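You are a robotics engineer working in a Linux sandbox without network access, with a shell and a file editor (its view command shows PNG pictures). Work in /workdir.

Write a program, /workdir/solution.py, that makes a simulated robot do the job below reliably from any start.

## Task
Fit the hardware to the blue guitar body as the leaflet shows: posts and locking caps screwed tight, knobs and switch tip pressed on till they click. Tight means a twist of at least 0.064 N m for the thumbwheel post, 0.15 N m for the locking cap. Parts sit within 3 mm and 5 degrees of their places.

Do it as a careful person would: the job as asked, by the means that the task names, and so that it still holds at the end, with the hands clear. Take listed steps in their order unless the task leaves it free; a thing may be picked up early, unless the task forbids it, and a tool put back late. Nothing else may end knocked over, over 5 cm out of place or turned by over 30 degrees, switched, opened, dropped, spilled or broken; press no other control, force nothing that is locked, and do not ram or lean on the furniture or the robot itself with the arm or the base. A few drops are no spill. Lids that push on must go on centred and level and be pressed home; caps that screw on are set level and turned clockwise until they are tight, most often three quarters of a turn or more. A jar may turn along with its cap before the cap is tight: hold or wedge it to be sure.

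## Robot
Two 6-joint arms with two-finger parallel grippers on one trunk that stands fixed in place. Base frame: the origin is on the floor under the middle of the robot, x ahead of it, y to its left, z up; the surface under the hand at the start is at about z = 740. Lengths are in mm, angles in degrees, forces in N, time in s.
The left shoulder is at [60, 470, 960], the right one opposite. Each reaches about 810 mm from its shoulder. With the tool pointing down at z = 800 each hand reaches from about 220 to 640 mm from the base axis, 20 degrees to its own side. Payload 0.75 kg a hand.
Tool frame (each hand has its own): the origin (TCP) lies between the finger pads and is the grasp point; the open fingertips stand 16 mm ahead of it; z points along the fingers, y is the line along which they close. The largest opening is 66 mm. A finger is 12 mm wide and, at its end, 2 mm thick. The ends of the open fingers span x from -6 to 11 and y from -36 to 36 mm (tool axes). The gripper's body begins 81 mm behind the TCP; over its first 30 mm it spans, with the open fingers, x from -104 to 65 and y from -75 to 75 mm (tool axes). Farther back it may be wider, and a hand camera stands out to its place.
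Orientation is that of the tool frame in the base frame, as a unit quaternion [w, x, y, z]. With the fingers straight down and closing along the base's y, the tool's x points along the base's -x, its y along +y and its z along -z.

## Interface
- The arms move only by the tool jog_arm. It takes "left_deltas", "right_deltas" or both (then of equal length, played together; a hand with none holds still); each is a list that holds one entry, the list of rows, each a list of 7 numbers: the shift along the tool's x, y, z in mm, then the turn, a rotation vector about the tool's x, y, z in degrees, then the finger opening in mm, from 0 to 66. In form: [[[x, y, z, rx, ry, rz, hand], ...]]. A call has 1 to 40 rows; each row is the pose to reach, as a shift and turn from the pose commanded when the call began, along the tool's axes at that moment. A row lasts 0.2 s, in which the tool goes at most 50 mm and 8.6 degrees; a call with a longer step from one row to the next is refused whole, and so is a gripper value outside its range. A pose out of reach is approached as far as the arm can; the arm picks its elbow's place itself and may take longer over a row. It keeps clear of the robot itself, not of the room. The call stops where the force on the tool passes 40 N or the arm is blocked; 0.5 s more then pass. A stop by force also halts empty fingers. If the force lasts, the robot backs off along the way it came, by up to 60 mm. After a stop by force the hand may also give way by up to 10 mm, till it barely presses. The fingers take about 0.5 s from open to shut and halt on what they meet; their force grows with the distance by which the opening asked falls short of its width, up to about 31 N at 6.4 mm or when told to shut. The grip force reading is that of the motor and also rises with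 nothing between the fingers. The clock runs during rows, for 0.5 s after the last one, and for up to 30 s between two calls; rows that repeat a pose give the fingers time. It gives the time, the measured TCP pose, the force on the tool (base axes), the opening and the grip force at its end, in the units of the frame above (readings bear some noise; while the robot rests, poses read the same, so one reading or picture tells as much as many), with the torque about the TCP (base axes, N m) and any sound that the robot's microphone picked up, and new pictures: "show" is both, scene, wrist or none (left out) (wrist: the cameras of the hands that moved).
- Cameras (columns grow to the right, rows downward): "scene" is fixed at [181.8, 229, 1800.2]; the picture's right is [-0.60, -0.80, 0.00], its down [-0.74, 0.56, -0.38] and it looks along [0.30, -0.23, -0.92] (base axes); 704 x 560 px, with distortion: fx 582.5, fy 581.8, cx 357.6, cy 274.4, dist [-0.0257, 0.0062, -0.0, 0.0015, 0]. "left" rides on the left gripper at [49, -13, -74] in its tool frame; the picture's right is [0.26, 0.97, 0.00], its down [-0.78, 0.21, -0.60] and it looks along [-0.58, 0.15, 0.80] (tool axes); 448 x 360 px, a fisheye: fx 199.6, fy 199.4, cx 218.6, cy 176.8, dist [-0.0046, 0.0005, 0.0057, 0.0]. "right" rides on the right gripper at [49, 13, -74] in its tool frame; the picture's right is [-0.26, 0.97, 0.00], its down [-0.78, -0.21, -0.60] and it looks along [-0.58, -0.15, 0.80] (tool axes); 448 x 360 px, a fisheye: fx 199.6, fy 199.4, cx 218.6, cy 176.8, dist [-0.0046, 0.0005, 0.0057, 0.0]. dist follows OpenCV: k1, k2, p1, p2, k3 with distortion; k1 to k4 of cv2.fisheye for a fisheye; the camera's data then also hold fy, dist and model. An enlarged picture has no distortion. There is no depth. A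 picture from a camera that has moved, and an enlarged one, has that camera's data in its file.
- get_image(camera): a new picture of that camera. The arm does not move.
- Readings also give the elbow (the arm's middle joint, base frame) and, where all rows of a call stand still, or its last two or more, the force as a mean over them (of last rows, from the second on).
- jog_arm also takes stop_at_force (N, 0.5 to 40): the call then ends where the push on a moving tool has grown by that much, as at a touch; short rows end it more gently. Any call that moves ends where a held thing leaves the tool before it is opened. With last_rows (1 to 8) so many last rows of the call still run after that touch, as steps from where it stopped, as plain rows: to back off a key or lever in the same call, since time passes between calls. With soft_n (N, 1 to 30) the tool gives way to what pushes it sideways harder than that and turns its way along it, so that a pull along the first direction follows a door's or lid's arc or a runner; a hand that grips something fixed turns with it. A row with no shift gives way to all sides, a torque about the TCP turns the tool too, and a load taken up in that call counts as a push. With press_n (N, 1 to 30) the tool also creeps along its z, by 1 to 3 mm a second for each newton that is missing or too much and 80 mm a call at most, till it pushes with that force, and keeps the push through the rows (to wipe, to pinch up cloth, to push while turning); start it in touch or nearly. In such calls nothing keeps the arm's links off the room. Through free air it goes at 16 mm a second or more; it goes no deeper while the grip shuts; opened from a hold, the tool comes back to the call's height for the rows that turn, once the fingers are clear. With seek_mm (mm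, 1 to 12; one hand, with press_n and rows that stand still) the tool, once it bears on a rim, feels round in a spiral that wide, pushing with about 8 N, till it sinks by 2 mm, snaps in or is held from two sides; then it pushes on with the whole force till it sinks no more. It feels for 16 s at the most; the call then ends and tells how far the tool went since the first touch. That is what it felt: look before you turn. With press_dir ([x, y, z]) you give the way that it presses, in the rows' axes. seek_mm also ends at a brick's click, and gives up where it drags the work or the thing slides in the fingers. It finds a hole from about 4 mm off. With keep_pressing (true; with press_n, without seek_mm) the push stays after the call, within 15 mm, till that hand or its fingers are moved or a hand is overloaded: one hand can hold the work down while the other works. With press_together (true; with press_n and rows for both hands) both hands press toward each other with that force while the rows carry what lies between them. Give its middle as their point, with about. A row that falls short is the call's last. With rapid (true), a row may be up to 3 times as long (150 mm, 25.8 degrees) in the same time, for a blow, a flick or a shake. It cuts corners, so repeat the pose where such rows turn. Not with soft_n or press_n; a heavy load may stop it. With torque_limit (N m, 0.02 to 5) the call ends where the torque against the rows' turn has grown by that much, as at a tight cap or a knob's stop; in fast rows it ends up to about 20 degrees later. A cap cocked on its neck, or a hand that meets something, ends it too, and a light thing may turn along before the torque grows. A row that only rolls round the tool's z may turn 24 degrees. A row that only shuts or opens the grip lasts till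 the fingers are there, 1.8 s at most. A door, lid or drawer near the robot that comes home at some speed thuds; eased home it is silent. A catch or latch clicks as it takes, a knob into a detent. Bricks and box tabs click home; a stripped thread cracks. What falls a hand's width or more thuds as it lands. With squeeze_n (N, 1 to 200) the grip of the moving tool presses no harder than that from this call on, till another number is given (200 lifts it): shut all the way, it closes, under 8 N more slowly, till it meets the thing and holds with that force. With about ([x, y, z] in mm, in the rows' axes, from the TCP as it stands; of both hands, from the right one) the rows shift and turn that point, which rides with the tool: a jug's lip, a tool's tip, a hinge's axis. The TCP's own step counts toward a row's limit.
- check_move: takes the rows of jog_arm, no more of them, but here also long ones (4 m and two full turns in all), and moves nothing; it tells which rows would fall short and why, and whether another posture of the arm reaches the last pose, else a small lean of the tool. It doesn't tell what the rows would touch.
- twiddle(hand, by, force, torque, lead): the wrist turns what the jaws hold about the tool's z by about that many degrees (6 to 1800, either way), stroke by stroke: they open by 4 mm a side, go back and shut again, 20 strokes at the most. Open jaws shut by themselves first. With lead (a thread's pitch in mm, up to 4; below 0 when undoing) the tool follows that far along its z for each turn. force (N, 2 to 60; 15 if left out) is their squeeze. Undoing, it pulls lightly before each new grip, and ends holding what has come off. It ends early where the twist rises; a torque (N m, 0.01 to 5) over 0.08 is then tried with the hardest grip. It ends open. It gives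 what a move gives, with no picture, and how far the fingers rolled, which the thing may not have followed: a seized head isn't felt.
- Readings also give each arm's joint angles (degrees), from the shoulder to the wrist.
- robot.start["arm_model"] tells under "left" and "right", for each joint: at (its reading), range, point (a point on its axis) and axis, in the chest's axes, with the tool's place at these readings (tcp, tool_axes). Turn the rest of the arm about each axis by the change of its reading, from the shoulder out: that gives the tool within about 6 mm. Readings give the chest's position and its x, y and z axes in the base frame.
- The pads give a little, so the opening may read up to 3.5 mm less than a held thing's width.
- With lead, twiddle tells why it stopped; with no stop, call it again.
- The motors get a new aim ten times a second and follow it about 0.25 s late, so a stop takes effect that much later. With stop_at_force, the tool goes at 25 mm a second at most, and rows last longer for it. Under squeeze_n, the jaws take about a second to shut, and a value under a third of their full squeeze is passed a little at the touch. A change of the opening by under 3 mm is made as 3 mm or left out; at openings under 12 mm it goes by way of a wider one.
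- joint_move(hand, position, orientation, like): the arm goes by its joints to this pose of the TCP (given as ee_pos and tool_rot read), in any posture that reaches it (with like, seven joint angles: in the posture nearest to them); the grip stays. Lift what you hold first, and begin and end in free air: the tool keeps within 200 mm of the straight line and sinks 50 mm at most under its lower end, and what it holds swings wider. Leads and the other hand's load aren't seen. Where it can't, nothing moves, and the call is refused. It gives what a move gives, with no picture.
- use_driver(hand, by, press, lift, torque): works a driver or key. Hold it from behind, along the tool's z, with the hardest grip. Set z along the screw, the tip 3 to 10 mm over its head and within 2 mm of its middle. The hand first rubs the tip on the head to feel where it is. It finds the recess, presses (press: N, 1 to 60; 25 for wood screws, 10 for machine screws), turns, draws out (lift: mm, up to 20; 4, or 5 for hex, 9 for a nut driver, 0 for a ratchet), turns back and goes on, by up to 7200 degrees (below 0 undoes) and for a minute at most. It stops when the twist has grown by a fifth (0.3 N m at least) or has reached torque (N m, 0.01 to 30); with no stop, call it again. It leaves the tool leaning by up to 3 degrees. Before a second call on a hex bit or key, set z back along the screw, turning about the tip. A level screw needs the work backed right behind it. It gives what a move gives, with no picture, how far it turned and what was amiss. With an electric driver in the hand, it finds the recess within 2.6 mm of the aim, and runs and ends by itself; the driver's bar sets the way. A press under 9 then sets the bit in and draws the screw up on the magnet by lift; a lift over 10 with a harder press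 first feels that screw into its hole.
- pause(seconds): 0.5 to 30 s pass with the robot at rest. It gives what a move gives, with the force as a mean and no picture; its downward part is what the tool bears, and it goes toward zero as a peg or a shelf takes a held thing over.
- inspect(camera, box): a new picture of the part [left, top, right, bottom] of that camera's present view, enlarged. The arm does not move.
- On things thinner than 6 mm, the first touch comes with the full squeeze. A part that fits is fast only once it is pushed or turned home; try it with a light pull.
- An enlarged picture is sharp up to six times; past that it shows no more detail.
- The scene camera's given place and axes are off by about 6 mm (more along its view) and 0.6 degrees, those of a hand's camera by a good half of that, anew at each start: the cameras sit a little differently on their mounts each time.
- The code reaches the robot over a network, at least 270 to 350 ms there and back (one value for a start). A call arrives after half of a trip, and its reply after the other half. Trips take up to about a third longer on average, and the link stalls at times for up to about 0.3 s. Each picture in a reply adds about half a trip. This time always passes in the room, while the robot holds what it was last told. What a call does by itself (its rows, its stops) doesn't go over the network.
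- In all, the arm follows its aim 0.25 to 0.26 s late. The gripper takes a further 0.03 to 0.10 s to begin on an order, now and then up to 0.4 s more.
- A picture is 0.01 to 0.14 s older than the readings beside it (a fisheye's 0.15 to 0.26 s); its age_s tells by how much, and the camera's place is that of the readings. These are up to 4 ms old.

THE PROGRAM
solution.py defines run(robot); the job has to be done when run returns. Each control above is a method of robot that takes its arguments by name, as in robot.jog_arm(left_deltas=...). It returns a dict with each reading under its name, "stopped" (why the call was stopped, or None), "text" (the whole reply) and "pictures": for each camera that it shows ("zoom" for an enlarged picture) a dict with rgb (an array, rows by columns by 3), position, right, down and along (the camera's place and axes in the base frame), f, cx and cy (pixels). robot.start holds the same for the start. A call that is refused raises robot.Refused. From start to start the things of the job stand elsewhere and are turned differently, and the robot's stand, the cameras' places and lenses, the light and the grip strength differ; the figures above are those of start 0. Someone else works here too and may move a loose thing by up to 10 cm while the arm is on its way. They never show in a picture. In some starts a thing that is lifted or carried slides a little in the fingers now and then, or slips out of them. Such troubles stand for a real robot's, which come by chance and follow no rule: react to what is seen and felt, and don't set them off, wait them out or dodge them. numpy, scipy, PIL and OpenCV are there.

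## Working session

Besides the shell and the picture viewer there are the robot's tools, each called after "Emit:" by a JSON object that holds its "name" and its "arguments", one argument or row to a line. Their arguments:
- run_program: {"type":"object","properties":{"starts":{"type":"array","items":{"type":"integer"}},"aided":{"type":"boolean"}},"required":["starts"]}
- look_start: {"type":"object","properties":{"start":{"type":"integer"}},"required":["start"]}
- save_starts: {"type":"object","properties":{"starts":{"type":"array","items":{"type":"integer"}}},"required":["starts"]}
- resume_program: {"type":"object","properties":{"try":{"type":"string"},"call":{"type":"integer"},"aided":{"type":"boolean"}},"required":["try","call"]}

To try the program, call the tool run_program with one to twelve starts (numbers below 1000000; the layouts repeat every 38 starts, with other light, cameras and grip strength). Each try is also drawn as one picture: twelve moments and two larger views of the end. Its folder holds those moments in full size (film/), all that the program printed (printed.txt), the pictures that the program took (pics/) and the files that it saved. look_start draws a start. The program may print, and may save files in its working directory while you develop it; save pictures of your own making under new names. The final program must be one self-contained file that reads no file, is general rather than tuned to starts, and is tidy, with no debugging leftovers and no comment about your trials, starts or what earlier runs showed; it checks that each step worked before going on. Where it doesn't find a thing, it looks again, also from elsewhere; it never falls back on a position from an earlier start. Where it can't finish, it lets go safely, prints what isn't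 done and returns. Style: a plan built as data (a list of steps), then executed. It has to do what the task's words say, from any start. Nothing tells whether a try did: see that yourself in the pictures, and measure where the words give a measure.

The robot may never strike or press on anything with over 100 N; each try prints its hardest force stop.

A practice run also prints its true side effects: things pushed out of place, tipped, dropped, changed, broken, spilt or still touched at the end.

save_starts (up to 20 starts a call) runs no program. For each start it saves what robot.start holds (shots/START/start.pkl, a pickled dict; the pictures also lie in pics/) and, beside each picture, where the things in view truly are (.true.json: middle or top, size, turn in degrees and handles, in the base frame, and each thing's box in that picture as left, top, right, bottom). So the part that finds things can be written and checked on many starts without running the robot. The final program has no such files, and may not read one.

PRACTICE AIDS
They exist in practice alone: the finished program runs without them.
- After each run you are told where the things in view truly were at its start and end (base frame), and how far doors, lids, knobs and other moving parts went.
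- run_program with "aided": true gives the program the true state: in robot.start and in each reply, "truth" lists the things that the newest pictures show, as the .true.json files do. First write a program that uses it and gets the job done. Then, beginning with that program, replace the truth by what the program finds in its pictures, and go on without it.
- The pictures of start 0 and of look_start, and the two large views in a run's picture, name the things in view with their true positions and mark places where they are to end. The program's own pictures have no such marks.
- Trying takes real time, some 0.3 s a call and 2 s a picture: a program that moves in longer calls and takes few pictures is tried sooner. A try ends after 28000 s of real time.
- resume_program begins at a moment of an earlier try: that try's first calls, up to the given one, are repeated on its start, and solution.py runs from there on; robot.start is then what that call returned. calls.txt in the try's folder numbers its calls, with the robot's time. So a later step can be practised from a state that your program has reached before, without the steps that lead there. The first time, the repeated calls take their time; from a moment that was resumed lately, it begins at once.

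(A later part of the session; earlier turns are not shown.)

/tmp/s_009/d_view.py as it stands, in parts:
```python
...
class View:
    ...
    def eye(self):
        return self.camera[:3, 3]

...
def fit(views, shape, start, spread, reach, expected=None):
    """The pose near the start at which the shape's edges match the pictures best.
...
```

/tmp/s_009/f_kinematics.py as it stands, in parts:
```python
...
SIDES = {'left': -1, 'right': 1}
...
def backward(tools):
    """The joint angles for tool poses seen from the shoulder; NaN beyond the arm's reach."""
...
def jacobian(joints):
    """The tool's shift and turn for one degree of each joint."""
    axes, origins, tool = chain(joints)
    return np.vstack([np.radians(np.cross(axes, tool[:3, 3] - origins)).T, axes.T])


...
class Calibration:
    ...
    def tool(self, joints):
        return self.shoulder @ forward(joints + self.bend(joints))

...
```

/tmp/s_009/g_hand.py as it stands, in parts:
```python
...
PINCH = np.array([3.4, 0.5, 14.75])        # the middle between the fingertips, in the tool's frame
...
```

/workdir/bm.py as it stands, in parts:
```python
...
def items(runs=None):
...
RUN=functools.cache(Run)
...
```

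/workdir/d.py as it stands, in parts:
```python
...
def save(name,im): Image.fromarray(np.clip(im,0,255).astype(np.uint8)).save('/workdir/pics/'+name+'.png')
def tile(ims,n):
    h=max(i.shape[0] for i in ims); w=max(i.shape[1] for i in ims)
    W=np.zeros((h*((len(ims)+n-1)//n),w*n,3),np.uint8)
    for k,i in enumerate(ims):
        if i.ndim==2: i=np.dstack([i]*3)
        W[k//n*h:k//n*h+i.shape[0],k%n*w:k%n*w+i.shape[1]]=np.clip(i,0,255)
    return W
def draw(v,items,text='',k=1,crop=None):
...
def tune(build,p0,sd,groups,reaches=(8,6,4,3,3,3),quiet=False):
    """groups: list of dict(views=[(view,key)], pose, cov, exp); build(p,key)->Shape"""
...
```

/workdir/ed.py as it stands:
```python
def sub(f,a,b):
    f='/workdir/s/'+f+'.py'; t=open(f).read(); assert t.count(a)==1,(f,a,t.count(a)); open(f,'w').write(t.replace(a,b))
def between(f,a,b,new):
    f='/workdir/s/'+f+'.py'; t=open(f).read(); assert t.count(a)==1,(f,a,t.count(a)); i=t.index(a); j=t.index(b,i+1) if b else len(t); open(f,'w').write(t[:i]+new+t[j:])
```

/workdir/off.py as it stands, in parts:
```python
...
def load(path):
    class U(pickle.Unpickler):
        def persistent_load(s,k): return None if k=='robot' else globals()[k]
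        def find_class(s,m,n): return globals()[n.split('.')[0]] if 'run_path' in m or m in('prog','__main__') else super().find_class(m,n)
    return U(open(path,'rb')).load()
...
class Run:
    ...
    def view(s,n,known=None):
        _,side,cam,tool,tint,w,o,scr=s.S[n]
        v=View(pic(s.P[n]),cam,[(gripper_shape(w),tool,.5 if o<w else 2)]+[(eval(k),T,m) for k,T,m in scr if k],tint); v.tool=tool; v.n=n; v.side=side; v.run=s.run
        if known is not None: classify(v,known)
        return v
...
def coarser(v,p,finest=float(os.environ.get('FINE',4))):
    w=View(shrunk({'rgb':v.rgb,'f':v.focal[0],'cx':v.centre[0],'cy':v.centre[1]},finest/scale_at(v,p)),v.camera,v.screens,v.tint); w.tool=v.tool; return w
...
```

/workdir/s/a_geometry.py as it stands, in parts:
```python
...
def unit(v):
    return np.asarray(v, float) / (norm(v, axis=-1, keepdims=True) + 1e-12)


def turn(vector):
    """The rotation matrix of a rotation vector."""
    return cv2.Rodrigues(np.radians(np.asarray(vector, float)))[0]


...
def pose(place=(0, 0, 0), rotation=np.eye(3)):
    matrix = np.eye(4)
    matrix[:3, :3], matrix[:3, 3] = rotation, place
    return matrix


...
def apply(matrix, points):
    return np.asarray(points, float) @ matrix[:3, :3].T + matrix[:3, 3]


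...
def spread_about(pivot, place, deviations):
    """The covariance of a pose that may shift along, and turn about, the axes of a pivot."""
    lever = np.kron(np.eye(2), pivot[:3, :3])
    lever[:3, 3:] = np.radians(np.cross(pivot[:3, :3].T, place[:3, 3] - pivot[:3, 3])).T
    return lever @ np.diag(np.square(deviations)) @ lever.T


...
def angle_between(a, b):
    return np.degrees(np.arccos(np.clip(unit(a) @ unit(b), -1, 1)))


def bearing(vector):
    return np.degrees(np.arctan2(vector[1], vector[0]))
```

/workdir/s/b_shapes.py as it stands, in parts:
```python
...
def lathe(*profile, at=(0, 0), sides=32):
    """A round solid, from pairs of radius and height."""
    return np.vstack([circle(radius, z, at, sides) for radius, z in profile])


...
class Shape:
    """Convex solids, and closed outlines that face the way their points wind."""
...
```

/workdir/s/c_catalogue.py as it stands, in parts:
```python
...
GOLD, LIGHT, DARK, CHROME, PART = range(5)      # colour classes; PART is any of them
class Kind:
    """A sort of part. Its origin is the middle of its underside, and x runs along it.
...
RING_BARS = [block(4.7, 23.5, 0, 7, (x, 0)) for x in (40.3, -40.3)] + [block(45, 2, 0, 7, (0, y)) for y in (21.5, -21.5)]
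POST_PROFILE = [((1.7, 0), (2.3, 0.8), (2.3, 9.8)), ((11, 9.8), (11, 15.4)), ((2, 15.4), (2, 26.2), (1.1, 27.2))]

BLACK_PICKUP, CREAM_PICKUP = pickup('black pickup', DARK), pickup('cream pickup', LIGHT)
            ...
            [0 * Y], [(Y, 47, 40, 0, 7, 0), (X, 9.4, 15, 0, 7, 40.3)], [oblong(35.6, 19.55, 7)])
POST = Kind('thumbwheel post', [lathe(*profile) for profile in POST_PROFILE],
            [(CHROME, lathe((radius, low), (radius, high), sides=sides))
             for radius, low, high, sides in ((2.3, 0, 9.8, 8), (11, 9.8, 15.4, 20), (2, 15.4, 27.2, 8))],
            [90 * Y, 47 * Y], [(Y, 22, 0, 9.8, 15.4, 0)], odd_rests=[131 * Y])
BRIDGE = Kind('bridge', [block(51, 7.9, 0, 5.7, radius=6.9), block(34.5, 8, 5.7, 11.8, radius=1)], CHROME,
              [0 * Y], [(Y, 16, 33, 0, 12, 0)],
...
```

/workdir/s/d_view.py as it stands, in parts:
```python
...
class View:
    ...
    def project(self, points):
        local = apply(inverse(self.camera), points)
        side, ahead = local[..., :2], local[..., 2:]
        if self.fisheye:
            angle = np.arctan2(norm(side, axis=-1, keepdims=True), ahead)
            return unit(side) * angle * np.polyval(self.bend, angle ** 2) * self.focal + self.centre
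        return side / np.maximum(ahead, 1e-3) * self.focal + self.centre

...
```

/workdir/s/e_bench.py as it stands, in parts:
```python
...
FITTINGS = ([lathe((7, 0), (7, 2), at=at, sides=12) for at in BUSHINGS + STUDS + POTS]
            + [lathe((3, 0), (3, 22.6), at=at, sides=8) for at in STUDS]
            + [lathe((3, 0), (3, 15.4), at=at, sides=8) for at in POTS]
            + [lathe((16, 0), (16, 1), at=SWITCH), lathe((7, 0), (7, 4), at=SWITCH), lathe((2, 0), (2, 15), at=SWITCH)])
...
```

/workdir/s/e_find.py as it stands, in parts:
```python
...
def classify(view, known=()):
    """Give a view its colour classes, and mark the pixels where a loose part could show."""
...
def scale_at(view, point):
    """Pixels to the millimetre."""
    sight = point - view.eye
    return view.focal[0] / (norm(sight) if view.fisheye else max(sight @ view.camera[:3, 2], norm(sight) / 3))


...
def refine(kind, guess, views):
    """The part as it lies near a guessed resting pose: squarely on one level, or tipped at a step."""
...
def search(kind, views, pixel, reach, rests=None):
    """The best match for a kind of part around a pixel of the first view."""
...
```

```bash
cd /workdir && for r in 005_start0 006_start0 007_start0; do echo $r; ls runs/$r | head -20 | tr '\n' ' '; echo; done; cat exp/base.py exp/e3.py | head -130
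```

```text
005_start0
calls.txt film film.png log.pkl pics printed.txt solution.py 
006_start0
calls.txt film film.png log.pkl pics printed.txt solution.py 
007_start0
calls.txt film film.png log.pkl pics printed.txt solution.py 
import pickle, time, os, sys
class Rig:
    def __init__(s, robot):
        s.robot=robot; s.log=[]; s.r=robot.start; s.grip={'left':66,'right':66}
        s.cmd={h:read_pose(s.r,h) for h in SIDE}
        s.log.append(('start',{},s.r,0,dict(s.cmd),None)); s.tag=None
    def call(s,name,**k):
        t=time.time()
        r=getattr(s.robot,name)(**k)
        if 'left_ee_pos' in r: s.r=r
        s.log.append((name,k,r,time.time()-t,dict(s.cmd),s.tag))
        return r
    def rows(s,paths,**k):
        n=max(len(p) for p in paths.values())
        for i0 in range(0,n,40):
            kw={}
            for h,P in paths.items():
                P=(P+[P[-1]]*(n-len(P)))[i0:i0+40]
                C=inv(s.cmd[h])
                kw[h+'_deltas']=[[[float(a) for a in [*(C@T)[:3,3],*logr((C@T)[:3,:3]),s.grip[h]]] for T in P]]
                s.cmd[h]=P[-1]
            r=s.call('jog_arm',**kw,**(k if i0+40>=n else {}))
            if r['stopped']: print('stopped',r['stopped'])
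        return r
    def path(s,h,T,step=40,ang=7.5):
        q0=ik(h,s.cmd[h]); q1=ik(h,T)
        assert q1 is not None,('unreachable',h,T)
        for n in range(1,200):
            P=[fk(h,q0+(q1-q0)*i/n) for i in range(n+1)]
            if all(np.linalg.norm(a[:3,3]-b[:3,3])<step and np.linalg.norm(logr(a[:3,:3].T@b[:3,:3]))<ang for a,b in zip(P,P[1:])): break
        return P[1:]+[P[-1]]
    def go(s,show=None,**Ts):
        return s.rows({h:s.path(h,T) for h,T in Ts.items()},**({'show':show} if show else {}))
    def zoom(s,cam,P,z):
        p=dict(s.robot.start['pictures'][cam]); v=View(p)
        if cam!='scene': v.T=read_pose(s.r,cam)@inv(read_pose(s.robot.start,cam))@v.T
        u=v.project(P); H,W=p['rgb'].shape[:2]; w,hh=W/z/2,H/z/2
        u=np.clip(u,[w,hh],[W-w,H-hh])
        return s.call('inspect',camera=cam,box=[int(round(a)) for a in [u[0]-w,u[1]-hh,u[0]+w,u[1]+hh]])
    def dump(s): pickle.dump(s.log,open('log.pkl','wb'))
DQ={'left':np.array([-1.62,-0.05,-0.4,3.63,0.5,-0.4]),'right':np.array([0.12,0.31,-1.19,0.06,-1.1,2.28])}
def run(robot):
    g=Rig(robot)
    try: main(g)
    finally: g.dump()
def main(g):
    def look(h,name,P,yaw,lean,z=(5,),d=42,hop=True):
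        P=np.array(P,float)
        T=tool(P,az(h,P)+yaw,lean); T[:3,3]-=T[:3,:3]@[0,0,d]
        T[2,3]=max(T[2,3],P[2]+22)
        q=ik(h,T)
        if q is None: print('no',name,yaw,lean); return
        Tc=fk(h,q-DQ[h])
        if hop:
            a=g.cmd[h].copy(); a[2,3]=max(a[2,3],870); b=Tc.copy(); b[2,3]=max(b[2,3],870)
            if ik(h,a) is None or ik(h,b) is None: print('nohop',name); return
            c=g.cmd[h]; p=g.path(h,a)[:-1]; g.cmd[h]=a; p+=g.path(h,b)[:-1]; g.cmd[h]=b; p+=g.path(h,Tc); g.cmd[h]=c
        else: p=g.path(h,Tc)
        g.tag=name; g.rows({h:p+[p[-1]]},show='wrist')
        M=read_pose(g.r,h); Tt=fk(h,ik(h,M)+DQ[h])
        Pr=(M@inv(Tt)@np.r_[P,1])[:3]
        for zz in z: r=g.zoom(h,Pr,zz)
        g.tag=None
        return r
    L,R='left','right'
    g.go(right=tool([330,-450,1000],0))
    r=look(L,'saddle',[489,276,756],0,-20,(6,3)); print(r['text'],{k:v for k,v in r['pictures']['zoom'].items() if k!='rgb'})
    look(L,'saddle',[489,276,756],-7,40,(6,))
    look(L,'saddle',[489,276,756],83,30,(6,))
    look(L,'ring',[402,255,752],0,-15,(1.6,),60)
    look(L,'ring',[402,255,752],0,30,(1.6,4),60)
    look(L,'black',[640,252,760],0,35,(2,),60)
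    look(L,'cream',[637,371,755],0,30,(2,),60)
    look(L,'stud',[403,85,803],0,40,(5,))
    look(L,'stud',[403,85,803],0,-15,(5,))
    look(L,'bush',[402,38,795],0,-15,(6,))
    look(L,'bush',[402,38,795],0,35,(6,))
    look(L,'pot',[354,121,803],0,40,(5,))
    look(L,'pot',[354,121,803],0,-15,(5,))
    g.go(left=tool([400,200,950],0)); g.go(left=tool([330,450,1000],0))
    look(R,'bridge',[526,-266,755],0,-10,(1.6,4),50)
    look(R,'bridge',[526,-266,755],50,30,(1.6,4),50)
    look(R,'tail',[537,-325,755],0,-10,(1.6,),50)
    look(R,'tail',[537,-325,755],80,30,(1.6,4),50)
    look(R,'post',[317,-303,760],0,-20,(4,))
    look(R,'post',[317,-303,760],40,20,(4,))
    look(R,'cap',[513,-434,755],0,35,(4,))
    look(R,'knob',[376,-280,758],0,35,(4,))
    look(R,'tip',[335,-238,754],0,-15,(5,))
    look(R,'tip',[335,-238,754],-60,35,(5,))
    look(R,'tip',[335,-238,754],120,25,(5,))
    look(R,'knobside',[260,-325,750],110,30,(4,))
    look(R,'knobside',[260,-325,750],-70,30,(4,))
    look(R,'holder',[445,-280,757],0,20,(1.8,5))
    look(R,'switch',[523,-149,805],0,40,(4,))
    for w in (66,20,0):
        g.grip[R]=w; g.tag='fingers%d'%w
        g.go(right=tool([400,-350,900],0),show='wrist'); g.call('inspect',camera=R,box=[112,60,336,240])
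    g.call('inspect',camera=R,box=[180,95,255,155])
    look(R,'peg',[311,-262,754],0,35,(5,))
main0=main
def main(g):
    if g.robot.start['left_ee_pos'][0]>340: return main0(g)
    S=np.array(g.robot.start['pictures']['scene']['position'])
    P=np.array([430,300,930.]); d=P-S; a=np.degrees(np.arctan2(d[1],d[0]))
    for yaw in (a+90,a,a+180):
        for w in (66,10):
            g.grip['left']=w; g.tag='grip'
            # tool z tipped so that the camera sees it square on
            e=np.degrees(np.arctan2(-d[2],np.hypot(d[0],d[1])))
            T=tool(P,yaw); T[:3,:3]=rotv(e*unit(np.cross([0,0,1],d))*1)@T[:3,:3]
            g.go(left=T); g.call('pause',seconds=.5)
            g.zoom('scene',(T@[0,0,-90,1])[:3],1.7)
            g.zoom('scene',(T@[0,0,-15,1])[:3],5)
```

```bash
cd /workdir && cat > k6.py <<'E'
from d import *
D=[]
for run in ('005_start0','006_start0','007_start0','007_start2','007_start4'):
    L=pickle.load(open(f'runs/{run}/log.pkl','rb'))
    for name,k,r,dt,cmd,tag in L:
        if name!='jog_arm' or r['stopped']: continue
        for side,sg in SIDES.items():
            if side+'_deltas' not in k: continue
            base=np.array([60,-470*sg,960]); C=pose(-base)@cmd[side]
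            M=pose(r[side+'_ee_pos']-base,Rotation.from_quat(np.roll(r[side+'_tool_rot'],-1)).as_matrix())
            q=backward(M); a=backward(C); J=jacobian(q); F=np.array(r[side+'_ft_force']); T=np.array(r[side+'_ft_torque'])
            tau=-(np.degrees(J[:3].T@F)/1000+J[3:].T@T); D.append((len(run)+int(run[2])*100+int(run[9:])*1000+sg,*q,*(a-q),*tau))
    del L
D=np.array(D); D=D[np.isfinite(D).all(1)]; D=D[(abs(D[:,7:13])<3).all(1)]; print(D.shape)
for g in set(D[:,0]): D[D[:,0]==g,7:]-=D[D[:,0]==g,7:].mean(0)
for j in range(6):
    x,y=D[:,7+j],D[:,13+j]; print(j,'K %.1f  inverse %.1f'%(np.degrees(x@y/(x@x)),np.degrees(y@y/(x@y))),'r %.2f'%np.corrcoef(x,y)[0,1],'sd lag %.2f'%x.std(),'sd tau %.2f'%y.std())
E
timeout 550 python3 k6.py 2>&1 | tail -12
```

```text
(490, 19)
0 K 4.8  inverse 3349.8 r 0.04 sd lag 0.12 sd tau 0.26
1 K 22.1  inverse 138.7 r 0.40 sd lag 0.45 sd tau 0.44
2 K 59.7  inverse 360.5 r 0.41 sd lag 0.29 sd tau 0.74
3 K 0.3  inverse 1082.4 r 0.02 sd lag 0.28 sd tau 0.10
4 K 34.3  inverse 466.6 r 0.27 sd lag 0.23 sd tau 0.50
5 K 0.7  inverse 40.1 r 0.13 sd lag 0.26 sd tau 0.02
```

```bash
cd /workdir && cat > k7.py <<'E'
from off import *
ims=[]
for run in ('009_start0','009_start10','009_start16','009_start6'):
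    R=Run(run)
    for n,who,name,start,a,r in R.F:
        if who in('measure','pick') and name.split('.')[0]=='POST':
            v=R.view(n); P=apply(r[0],POST.middle); s=scale_at(v,P)
            ims.append(draw(v,[(POST.shape,r[0])],'%s %d %s'%(run[9:],n,who),10/s if s<10 else 1,(v.project(P),165)))
save('a',tile(ims[:20],5))
E
python3 k7.py
```

```text
(no output)
```

View /workdir/pics/a.png

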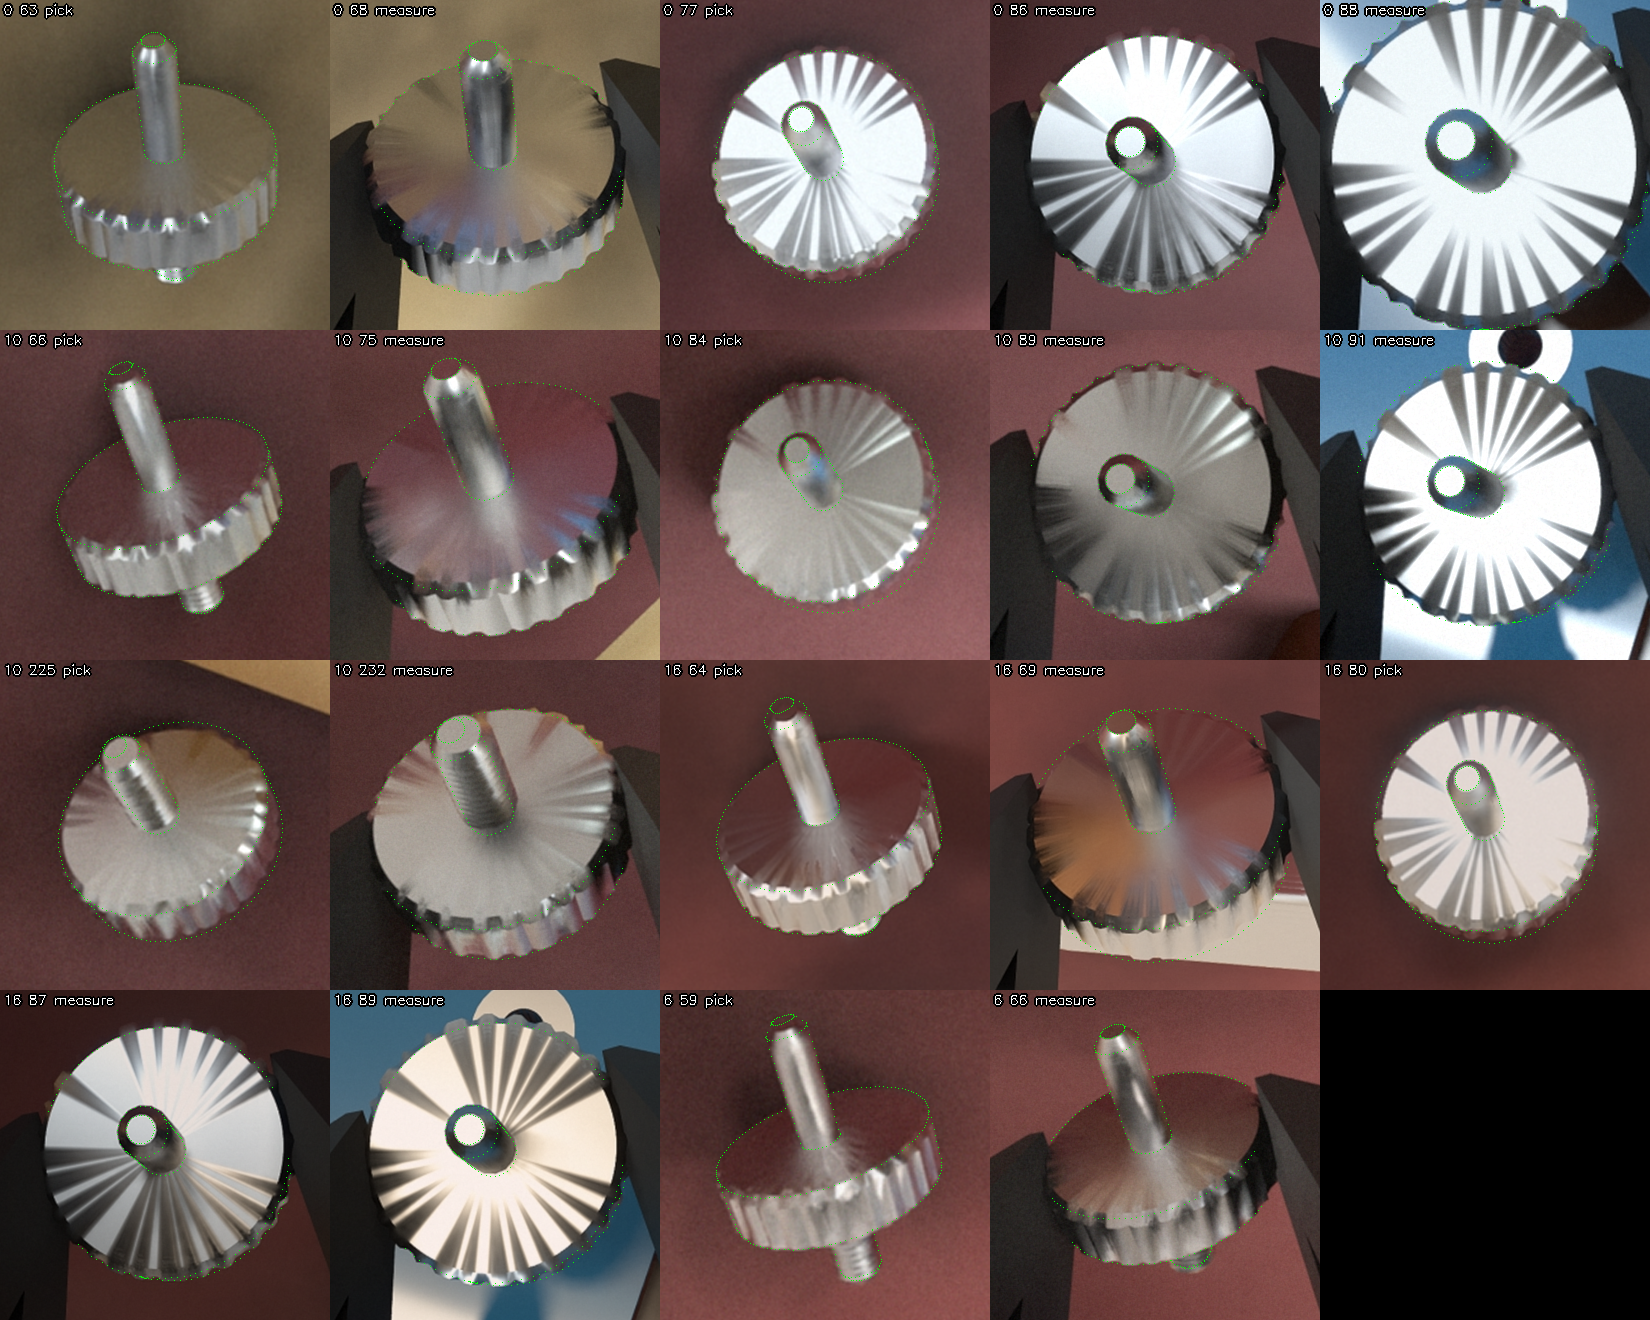

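```bash
cd /workdir && cat bn.py | head -60; cat > k8.py <<'E'
from off import *
import off
FLIP=pose(Z*12.6,turn(Y*180))@pose(-Z*12.6)
groups=[]
for run in ('009_start0','009_start10','009_start16','009_start6'):
    R=Run(run)
    for n,who,name,start,a,r in R.F:
        if who in('measure','pick','measure_in_touch') and name.split('.')[0]=='POST':
            v=R.view(n); T=r[0]@(FLIP if (run,n) in(('009_start10',225),('009_start10',232)) else np.eye(4))
            if (run,n) in (('009_start0',88),): T=start
            v=coarser(v,apply(T,POST.middle),6)
            groups.append(dict(views=[(v,0)],pose=T,exp=T,cov=[1.5,1.5,1.5,4,4,4],tag=(run[9:],n,who)))
def build(p,k=0):
    rf,ch,rr,h,lp,rp,tp,cp,lt,rt,tt,ct=p; lo,hi=12.6-h,12.6+h
    return Shape([lathe((tt,12.6-lt),(rt,12.6-lt+ct),(rt,lo)),lathe((rf,lo),(rr,lo+ch),(rr,hi-ch),(rf,hi)),lathe((rp,hi),(rp,12.6+lp-cp),(tp,12.6+lp))],spacing=.7)
p=tune(build,np.array([10.2,.7,10.8,2.9,14.6,2,1.1,1,12.6,2.4,1.8,.7]),np.array([.4,.3,.03,.3,.4,.2,.2,.3,.5,.2,.2,.2]),groups,(6,5,4,3,3,3))
S=build(p)
ims=[draw(g['views'][0][0],[(S,g['pose'])],str(g['tag']),1.6,(g['views'][0][0].project(apply(g['pose'],POST.middle)),150)) for g in groups]
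save('a',tile(ims[:24],6)); print([ (g['tag'],((g['pose']-g['exp'])[:3,3]@unit(g['exp'][:3,3]-g['views'][0][0].eye)).round(1)) for g in groups])
E
timeout 550 python3 k8.py 2>&1 | tail
```

```text
"""recognition benchmark: bn.py kinds(comma) [stride]"""
from bm import *
import multiprocessing as mp, collections
cv2.setNumThreads(1)
I=pickle.load(open('bm.pkl','rb'))
def one(i):
    run,n,k,p,tilt,yaw,sc,sl=I[i]; v=RUN(run).view(n); t=time.process_time()
    if 'coarser' in globals(): v=coarser(v,p)
    classify(v,FITTINGS); kind=KINDS[k]
    out=[search(c,[v],v.project(p),max(10,kind.radius/3)) for c in KINDS if (c.radius>30)==(kind.radius>30)]
    return i,[(KINDS.index(f.kind),f.pose,f.score) for f in out],time.process_time()-t
def chosen(ks,most):
    out=[]
    for k in ks:
        L=[i for i,it in enumerate(I) if it[2]==k and it[6]>1.0]; out+=L[::max(1,len(L)//most)]
    return out
if __name__=='__main__':
    ks=list(map(int,sys.argv[1].split(','))); R=mp.Pool(2).map(one,chosen(ks,int(sys.argv[2]))); pickle.dump(R,open('bn.pkl','wb'))
    for k in ks:
        rows=[]; conf=collections.Counter()
        for i,out,t in R:
            run,n,kk,p,tilt,yaw,sc,sl=I[i]
            if kk!=k: continue
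            me=next(o for o in out if o[0]==k); other=max((o for o in out if o[0]!=k),key=lambda o:o[2])
            e=apply(me[1],KINDS[k].middle)-p; dt=abs(angle_between(me[1][:3,2],Z)-tilt)
            rows.append((me[2],me[2]-other[2],norm(e[:2]),abs(e[2]),dt,t))
            if other[2]>me[2]: conf[KINDS[other[0]].name]+=1
        r=np.array(rows); print(f'{KINDS[k].name:16} n{len(r)} score',np.percentile(r[:,0],[5,25,50]),'margin',np.percentile(r[:,1],[5,25,50]),'xy>5:',(r[:,2]>5).sum(),'z>3:',(r[:,3]>3).sum(),'tilt>7:',(r[:,4]>7).sum(),'t %.2f'%r[:,5].mean(),dict(conf))
p [10.24  1.11 10.88  3.12 14.26  1.98  1.13  1.13 12.84  2.37  1.73  0.8 ] 
  sd [0.03 0.08 0.02 0.03 0.08 0.02 0.02 0.1  0.11 0.04 0.07 0.11] score 0.49
[(('0', 63, 'pick'), np.float64(-1.6)), (('0', 68, 'measure'), np.float64(-2.2)), (('0', 77, 'pick'), np.float64(-1.1)), (('0', 86, 'measure'), np.float64(-2.3)), (('0', 88, 'measure'), np.float64(-2.4)), (('0', 96, 'measure_in_touch'), np.float64(1.2)), (('0', 103, 'measure_in_touch'), np.float64(1.2)), (('0', 110, 'measure_in_touch'), np.float64(1.0)), (('10', 66, 'pick'), np.float64(0.4)), (('10', 75, 'measure'), np.float64(-2.5)), (('10', 84, 'pick'), np.float64(0.0)), (('10', 89, 'measure'), np.float64(-0.1)), (('10', 91, 'measure'), np.float64(1.1)), (('10', 225, 'pick'), np.float64(0.1)), (('10', 232, 'measure'), np.float64(-3.6)), (('16', 64, 'pick'), np.float64(-0.4)), (('16', 69, 'measure'), np.float64(-0.7)), (('16', 80, 'pick'), np.float64(-0.9)), (('16', 87, 'measure'), np.float64(-2.6)), (('16', 89, 'measure'), np.float64(-2.5)), (('6', 59, 'pick'), np.float64(0.4)), (('6', 66, 'measure'), np.float64(-2.4))]
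```

View /workdir/pics/a.png

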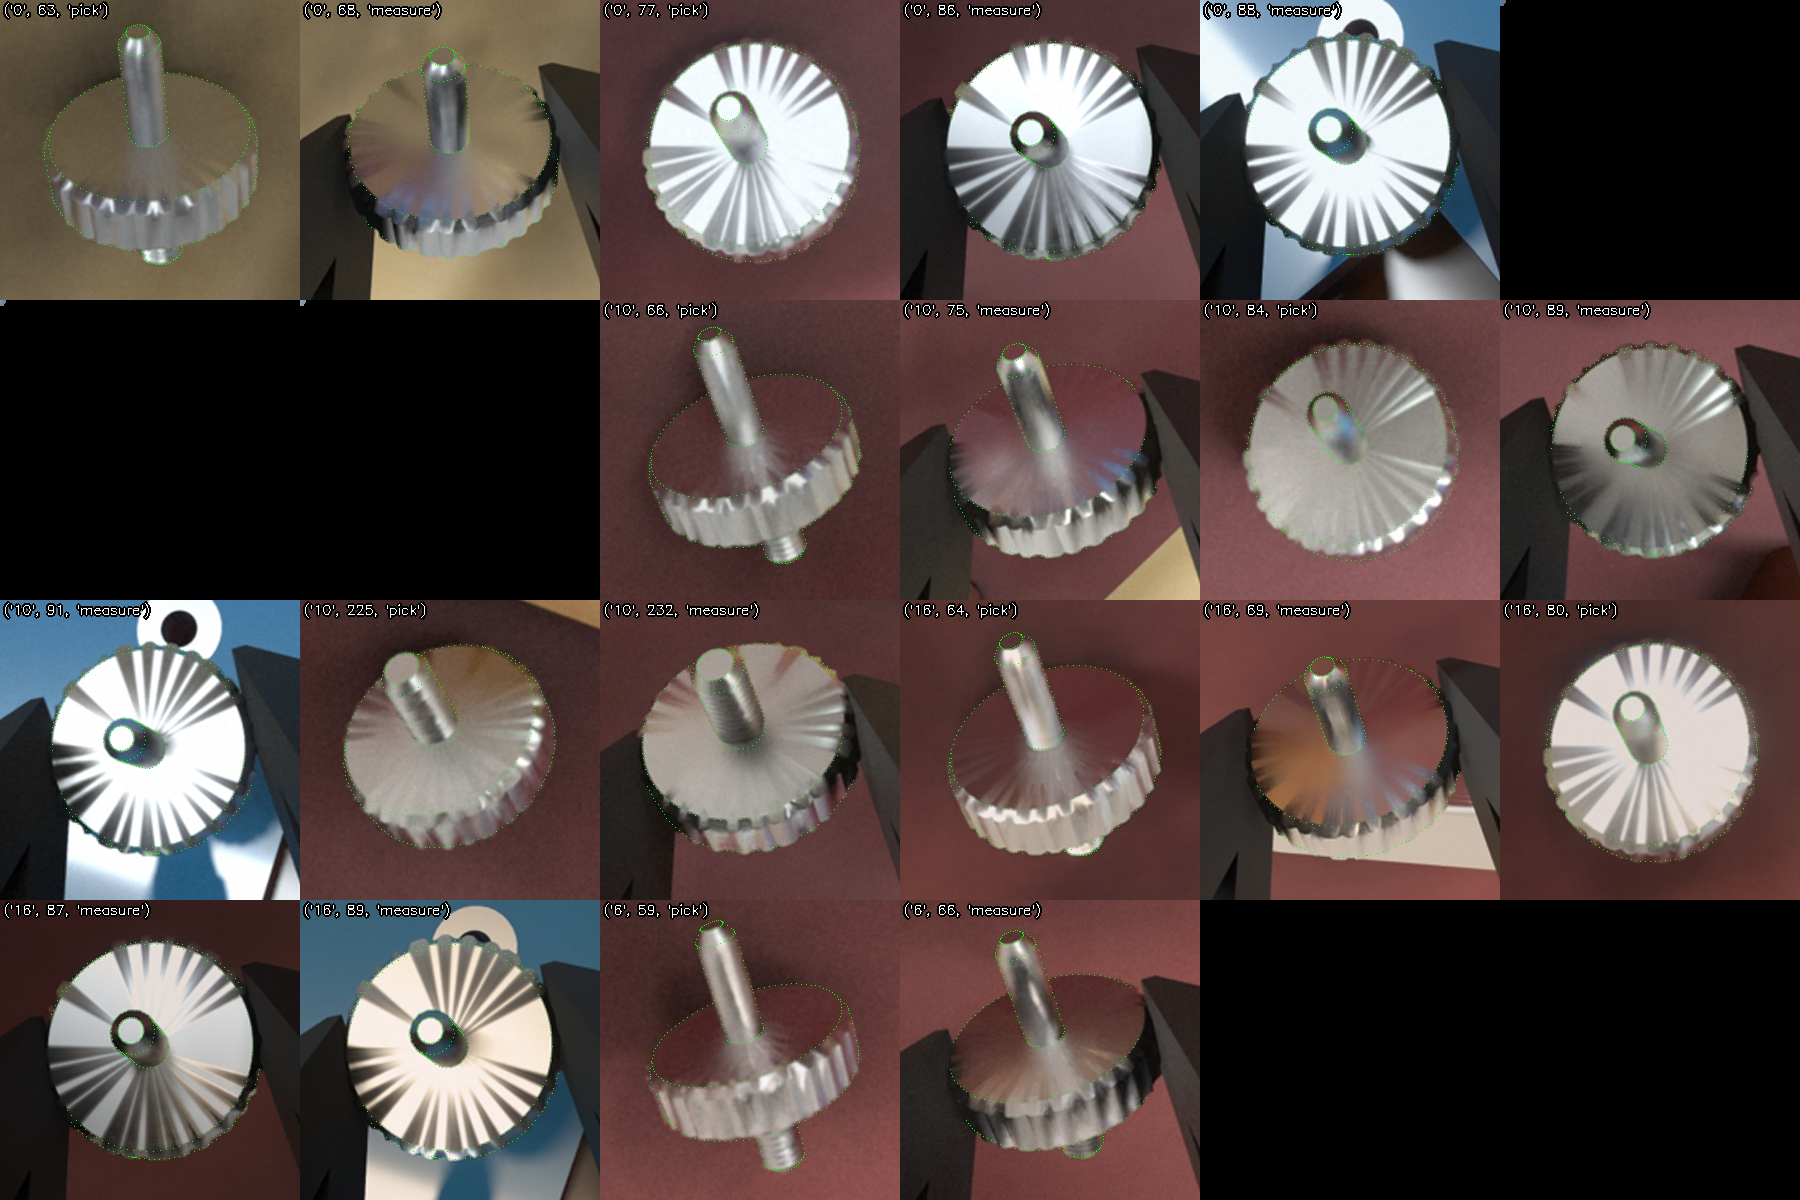

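```bash
cd /workdir && python3 - <<'E'
from ed import *
sub('c_catalogue',"""POST_PROFILE = [((1.7, 0), (2.3, 0.8), (2.3, 9.8)), ((11, 9.8), (11, 15.4)), ((2, 15.4), (2, 26.2), (1.1, 27.2))]
""","""WHEEL = lathe((10.25, 9.8), (10.9, 10.8), (10.9, 14.9), (10.25, 15.9))
STEMS = [lathe((1.73, 0), (2.37, 0.8), (2.37, 9.8), sides=20), lathe((2, 15.9), (2, 25.9), (1.13, 27.05), sides=20)]
""")
between('c_catalogue',"POST = Kind(","BRIDGE = Kind","""POST = Kind('thumbwheel post', [WHEEL] + STEMS * 3,         # the stems count threefold: they tell its ends apart
            [(CHROME, lathe((radius, low), (radius, high), sides=sides))
             for radius, low, high, sides in ((2.3, 0, 9.8, 8), (11, 10.1, 15.6, 20), (2, 15.9, 27, 8))],
            [90 * Y, 47 * Y], [(Y, 22, 0, 10, 15.6, 0)], odd_rests=[131 * Y])
""")
E
cat > k9.py <<'E'
from bm import *
import multiprocessing as mp
cv2.setNumThreads(1)
I=pickle.load(open('bm.pkl','rb'))
FLIP=pose(Z*12.85,turn(Y*180))@pose(-Z*12.85)
def one(i):
    run,n,k,p,tilt,yaw,sc,sl=I[i]; v=coarser(RUN(run).view(n),p); classify(v,FITTINGS)
    f=search(POST,[v],v.project(p),10); g=refine(POST,f.pose@FLIP,[v])
    e=[fit([v],POST.shape,h.pose,[.3,.3,.3,1,1,1],3).score for h in (f,g)]
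    return run[9:],n,round(sc,1),p.round(),tilt,yaw,round(angle_between(f.pose[:3,2],Z)),round((bearing(f.pose[:3,2])-(yaw or 0))%360),np.array([f.score,f.score-g.score,e[0]-e[1]])
L=[i for i,it in enumerate(I) if it[2]==3 and it[6]>1]
for r in mp.Pool(2).map(one,L): print(*r)
E
timeout 550 python3 k9.py 2>&1 | sort -k1,1n -k4,6 | awk '{print}' | cut -c1-110 | head -70
```

```text
0 48 1.8 [ 198. -321.  -42.] 90 -69.0 89 180 [0.71 0.09 0.14]
0 56 1.2 [ 198. -321.  -42.] 90 -69.0 90 179 [0.66 0.01 0.03]
0 59 3.4 [ 198. -321.  -42.] 90 -69.0 89 180 [0.75 0.15 0.28]
0 63 6.0 [ 198. -321.  -42.] 90 -69.0 90 180 [0.73 0.09 0.16]
0 239 2.8 [-124. -297.  -33.] 90 66.0 90 257 [0.73 0.08 0.12]
0 261 1.4 [-124. -297.  -33.] 90 66.0 131 92 [0.57 0.09 0.08]
0 262 5.3 [-124. -297.  -33.] 90 66.0 131 251 [ 0.51 -0.03 -0.04]
0 266 6.5 [-124. -297.  -33.] 90 66.0 90 256 [0.64 0.06 0.1 ]
0 268 1.1 [-124. -297.  -33.] 90 66.0 90 258 [ 0.72 -0.01 -0.  ]
0 272 4.3 [-124. -297.  -33.] 90 66.0 90 258 [0.68 0.08 0.11]
0 275 6.5 [-124. -297.  -33.] 90 66.0 90 257 [0.67 0.05 0.09]
0 277 1.2 [-124. -297.  -33.] 90 66.0 90 256 [0.69 0.01 0.07]
0 280 1.2 [-124. -297.  -33.] 90 66.0 90 76 [ 0.64 -0.02 -0.02]
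0 289 1.4 [-124. -297.  -33.] 90 66.0 90 79 [0.68 0.01 0.07]
0 328 1.1 [-124. -297.  -33.] 90 66.0 90 259 [ 0.69 -0.04 -0.01]
0 329 3.2 [-124. -297.  -33.] 90 66.0 90 257 [0.72 0.06 0.09]
0 330 3.5 [-124. -297.  -33.] 90 66.0 90 257 [0.74 0.07 0.11]
0 336 1.9 [-124. -297.  -33.] 90 66.0 90 258 [0.71 0.05 0.08]
0 337 2.0 [-124. -297.  -33.] 90 66.0 90 257 [0.7  0.04 0.08]
0 37 1.1 [-124. -297.  -33.] 90 66.0 90 255 [ 0.66 -0.04  0.05]
0 38 2.7 [-124. -297.  -33.] 90 66.0 90 256 [0.67 0.03 0.02]
0 40 3.2 [-124. -297.  -33.] 90 66.0 90 257 [0.67 0.02 0.05]
0 53 2.8 [-124. -297.  -33.] 90 66.0 90 257 [0.73 0.06 0.12]
1 46 4.8 [   4. -349.  -33.] 90 52.0 90 236 [0.66 0.07 0.1 ]
1 49 1.2 [   4. -349.  -33.] 90 52.0 90 234 [0.72 0.02 0.04]
1 53 4.0 [   4. -349.  -33.] 90 52.0 90 235 [0.72 0.05 0.08]
1 56 1.2 [   4. -349.  -33.] 90 52.0 90 236 [0.71 0.01 0.03]
1 59 5.8 [   4. -349.  -33.] 90 52.0 91 239 [0.56 0.04 0.02]
1 61 1.1 [   4. -349.  -33.] 90 52.0 90 234 [0.74 0.04 0.07]
1 62 4.1 [   4. -349.  -33.] 90 52.0 90 234 [0.69 0.04 0.05]
1 71 1.2 [   4. -349.  -33.] 90 52.0 90 235 [0.72 0.02 0.02]
1 72 2.7 [   4. -349.  -33.] 90 52.0 90 233 [0.7  0.02 0.03]
1 77 5.7 [   4. -349.  -33.] 90 52.0 90 235 [0.56 0.04 0.06]
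1 79 1.2 [   4. -349.  -33.] 90 52.0 90 235 [0.72 0.08 0.11]
1 80 4.3 [   4. -349.  -33.] 90 52.0 90 235 [0.72 0.06 0.1 ]
1 83 5.7 [   4. -349.  -33.] 90 52.0 91 234 [0.54 0.   0.03]
1 49 1.0 [  26. -275.  -33.] 90 -17.0 90 122 [0.71 0.03 0.06]
1 51 2.9 [  26. -275.  -33.] 90 -17.0 90 123 [0.7  0.06 0.09]
1 52 2.5 [  26. -275.  -33.] 90 -17.0 90 122 [0.7  0.07 0.11]
1 61 1.2 [  26. -275.  -33.] 90 -17.0 90 124 [0.71 0.06 0.08]
1 63 5.4 [  26. -275.  -33.] 90 -17.0 91 303 [0.68 0.01 0.04]
1 67 5.9 [  26. -275.  -33.] 90 -17.0 91 123 [0.77 0.08 0.14]
1 69 5.8 [  26. -275.  -33.] 90 -17.0 89 133 [ 0.52 -0.04 -0.03]
1 71 1.1 [  26. -275.  -33.] 90 -17.0 90 123 [0.74 0.05 0.12]
1 74 3.8 [  26. -275.  -33.] 90 -17.0 90 120 [0.65 0.09 0.09]
1 75 4.1 [  26. -275.  -33.] 90 -17.0 91 120 [0.66 0.1  0.09]
1 77 3.5 [  26. -275.  -33.] 90 -17.0 90 304 [0.49 0.02 0.05]
1 79 1.2 [  26. -275.  -33.] 90 -17.0 90 124 [0.73 0.07 0.12]
1 81 4.2 [  26. -275.  -33.] 90 -17.0 90 123 [0.68 0.04 0.06]
2 42 1.1 [ -32. -352.  -33.] 90 32.0 90 175 [0.76 0.02 0.04]
2 47 3.2 [ -32. -352.  -33.] 90 32.0 90 174 [0.75 0.1  0.17]
2 52 1.2 [ -32. -352.  -33.] 90 32.0 90 175 [ 0.69 -0.02 -0.02]
2 58 1.4 [ 186. -327.  -43.] 47 142.0 47 19 [0.73 0.03 0.04]
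4 130 1.2 [  82. -364.  -33.] 90 96.0 90 83 [0.72 0.   0.05]
4 140 1.5 [  82. -364.  -33.] 90 96.0 90 263 [0.73 0.03 0.01]
4 48 4.2 [  82. -364.  -33.] 90 96.0 89 262 [ 0.72  0.01 -0.02]
4 49 4.0 [  82. -364.  -33.] 90 96.0 89 263 [0.72 0.01 0.  ]
4 51 1.0 [  82. -364.  -33.] 90 96.0 90 262 [0.76 0.02 0.04]
4 54 4.9 [  82. -364.  -33.] 90 96.0 89 263 [0.71 0.02 0.02]
4 56 1.3 [  82. -364.  -33.] 90 96.0 90 82 [0.7  0.03 0.05]
4 88 1.0 [  82. -364.  -33.] 90 96.0 90 263 [0.73 0.02 0.04]
4 89 3.4 [  82. -364.  -33.] 90 96.0 90 263 [0.73 0.1  0.18]
4 93 1.3 [  82. -364.  -33.] 90 96.0 90 82 [0.73 0.05 0.08]
4 122 1.1 [-102. -278.  -33.] 90 94.0 90 265 [0.71 0.04 0.05]
4 136 2.3 [-102. -278.  -33.] 90 94.0 90 263 [0.72 0.04 0.07]
4 42 1.1 [-102. -278.  -33.] 90 94.0 90 264 [ 0.75 -0.   -0.01]
4 83 1.2 [-102. -278.  -33.] 90 94.0 90 83 [0.74 0.01 0.03]
4 85 5.3 [-102. -278.  -33.] 90 94.0 90 260 [ 0.61  0.   -0.02]
5 48 4.7 [  20. -346.  -33.] 90 30.0 90 256 [0.68 0.06 0.07]
5 51 1.2 [  20. -346.  -33.] 90 30.0 90 256 [0.72 0.05 0.08]
```

```bash
cd /workdir && cat > k5.py <<'E'
from off import *
FLIP=pose(Z*12.85,turn(Y*180))@pose(-Z*12.85)
for run in sorted(glob.glob('runs/009_*')):
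    R=Run(run[5:])
    for n,who,name,start,a,r in R.F:
        if who in('measure','measure_in_touch') and name.split('.')[0] in('POST',):
            k=POST; res=[]
            for fine in (4,6,9):
              v=coarser(R.view(n),start[:3,3],fine); sc=[]
              for T in (start,start@FLIP):
                f=fit([v],k.shape,T,spread_about(v.tool@pose(PINCH),T,[1.5,.2,1.5,2,4,2]),2.5*scale_at(v,T[:3,3]))
                sc+=[f.score,(f.pose-T)[:3,3]@unit(T[:3,3]-v.eye)]
              res+=[sc[0],sc[0]-sc[2],sc[1]]
            print(run[9:],n,who[-5:],'tilt %.0f'%angle_between(r[0][:3,2],Z),'view %.0f'%angle_between(r[0][:3,2],v.eye-r[0][:3,3]),np.array(res).ravel())
E
python3 k5.py
```

```text
start0 68 asure tilt 91 view 35 [ 0.33  0.04 -0.91  0.38  0.13  0.    0.44  0.22 -0.94]
start0 86 asure tilt 50 view 10 [ 0.69  0.03 -0.01  0.63  0.02 -0.    0.62  0.25 -0.15]
start0 88 asure tilt 2 view 8 [ 0.62  0.18 -2.39  0.65  0.27 -2.45  0.66  0.34 -2.22]
start0 96 touch tilt 1 view 10 [0.62 0.12 1.51 0.65 0.22 1.55 0.65 0.31 1.84]
start0 103 touch tilt 1 view 10 [0.63 0.12 1.79 0.66 0.23 1.87 0.67 0.32 2.09]
start0 110 touch tilt 2 view 10 [0.64 0.1  1.3  0.68 0.24 1.42 0.68 0.36 1.62]
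start10 75 asure tilt 91 view 41 [0.43 0.06 1.35 0.41 0.1  1.75 0.37 0.12 2.02]
start10 89 asure tilt 48 view 11 [ 0.62  0.04 -0.51  0.6   0.07 -0.78  0.56  0.22 -0.56]
start10 91 asure tilt 1 view 11 [ 0.67  0.18  0.06  0.64  0.19 -0.07  0.62  0.28  0.22]
start10 232 asure tilt 50 view 32 [ 0.5  -0.1   0.02  0.4  -0.12 -0.57  0.3  -0.13  0.62]
start16 69 asure tilt 90 view 32 [0.41 0.1  0.12 0.44 0.13 0.37 0.46 0.21 0.81]
start16 87 asure tilt 49 view 10 [ 0.7   0.13 -0.43  0.64  0.16 -0.18  0.65  0.27 -0.29]
start16 89 asure tilt 0 view 11 [ 0.68  0.14 -2.55  0.66  0.17 -2.74  0.64  0.39 -2.5 ]
start6 66 asure tilt 92 view 49 [ 0.47  0.09 -0.12  0.46  0.11  0.6   0.42  0.14  0.76]
```

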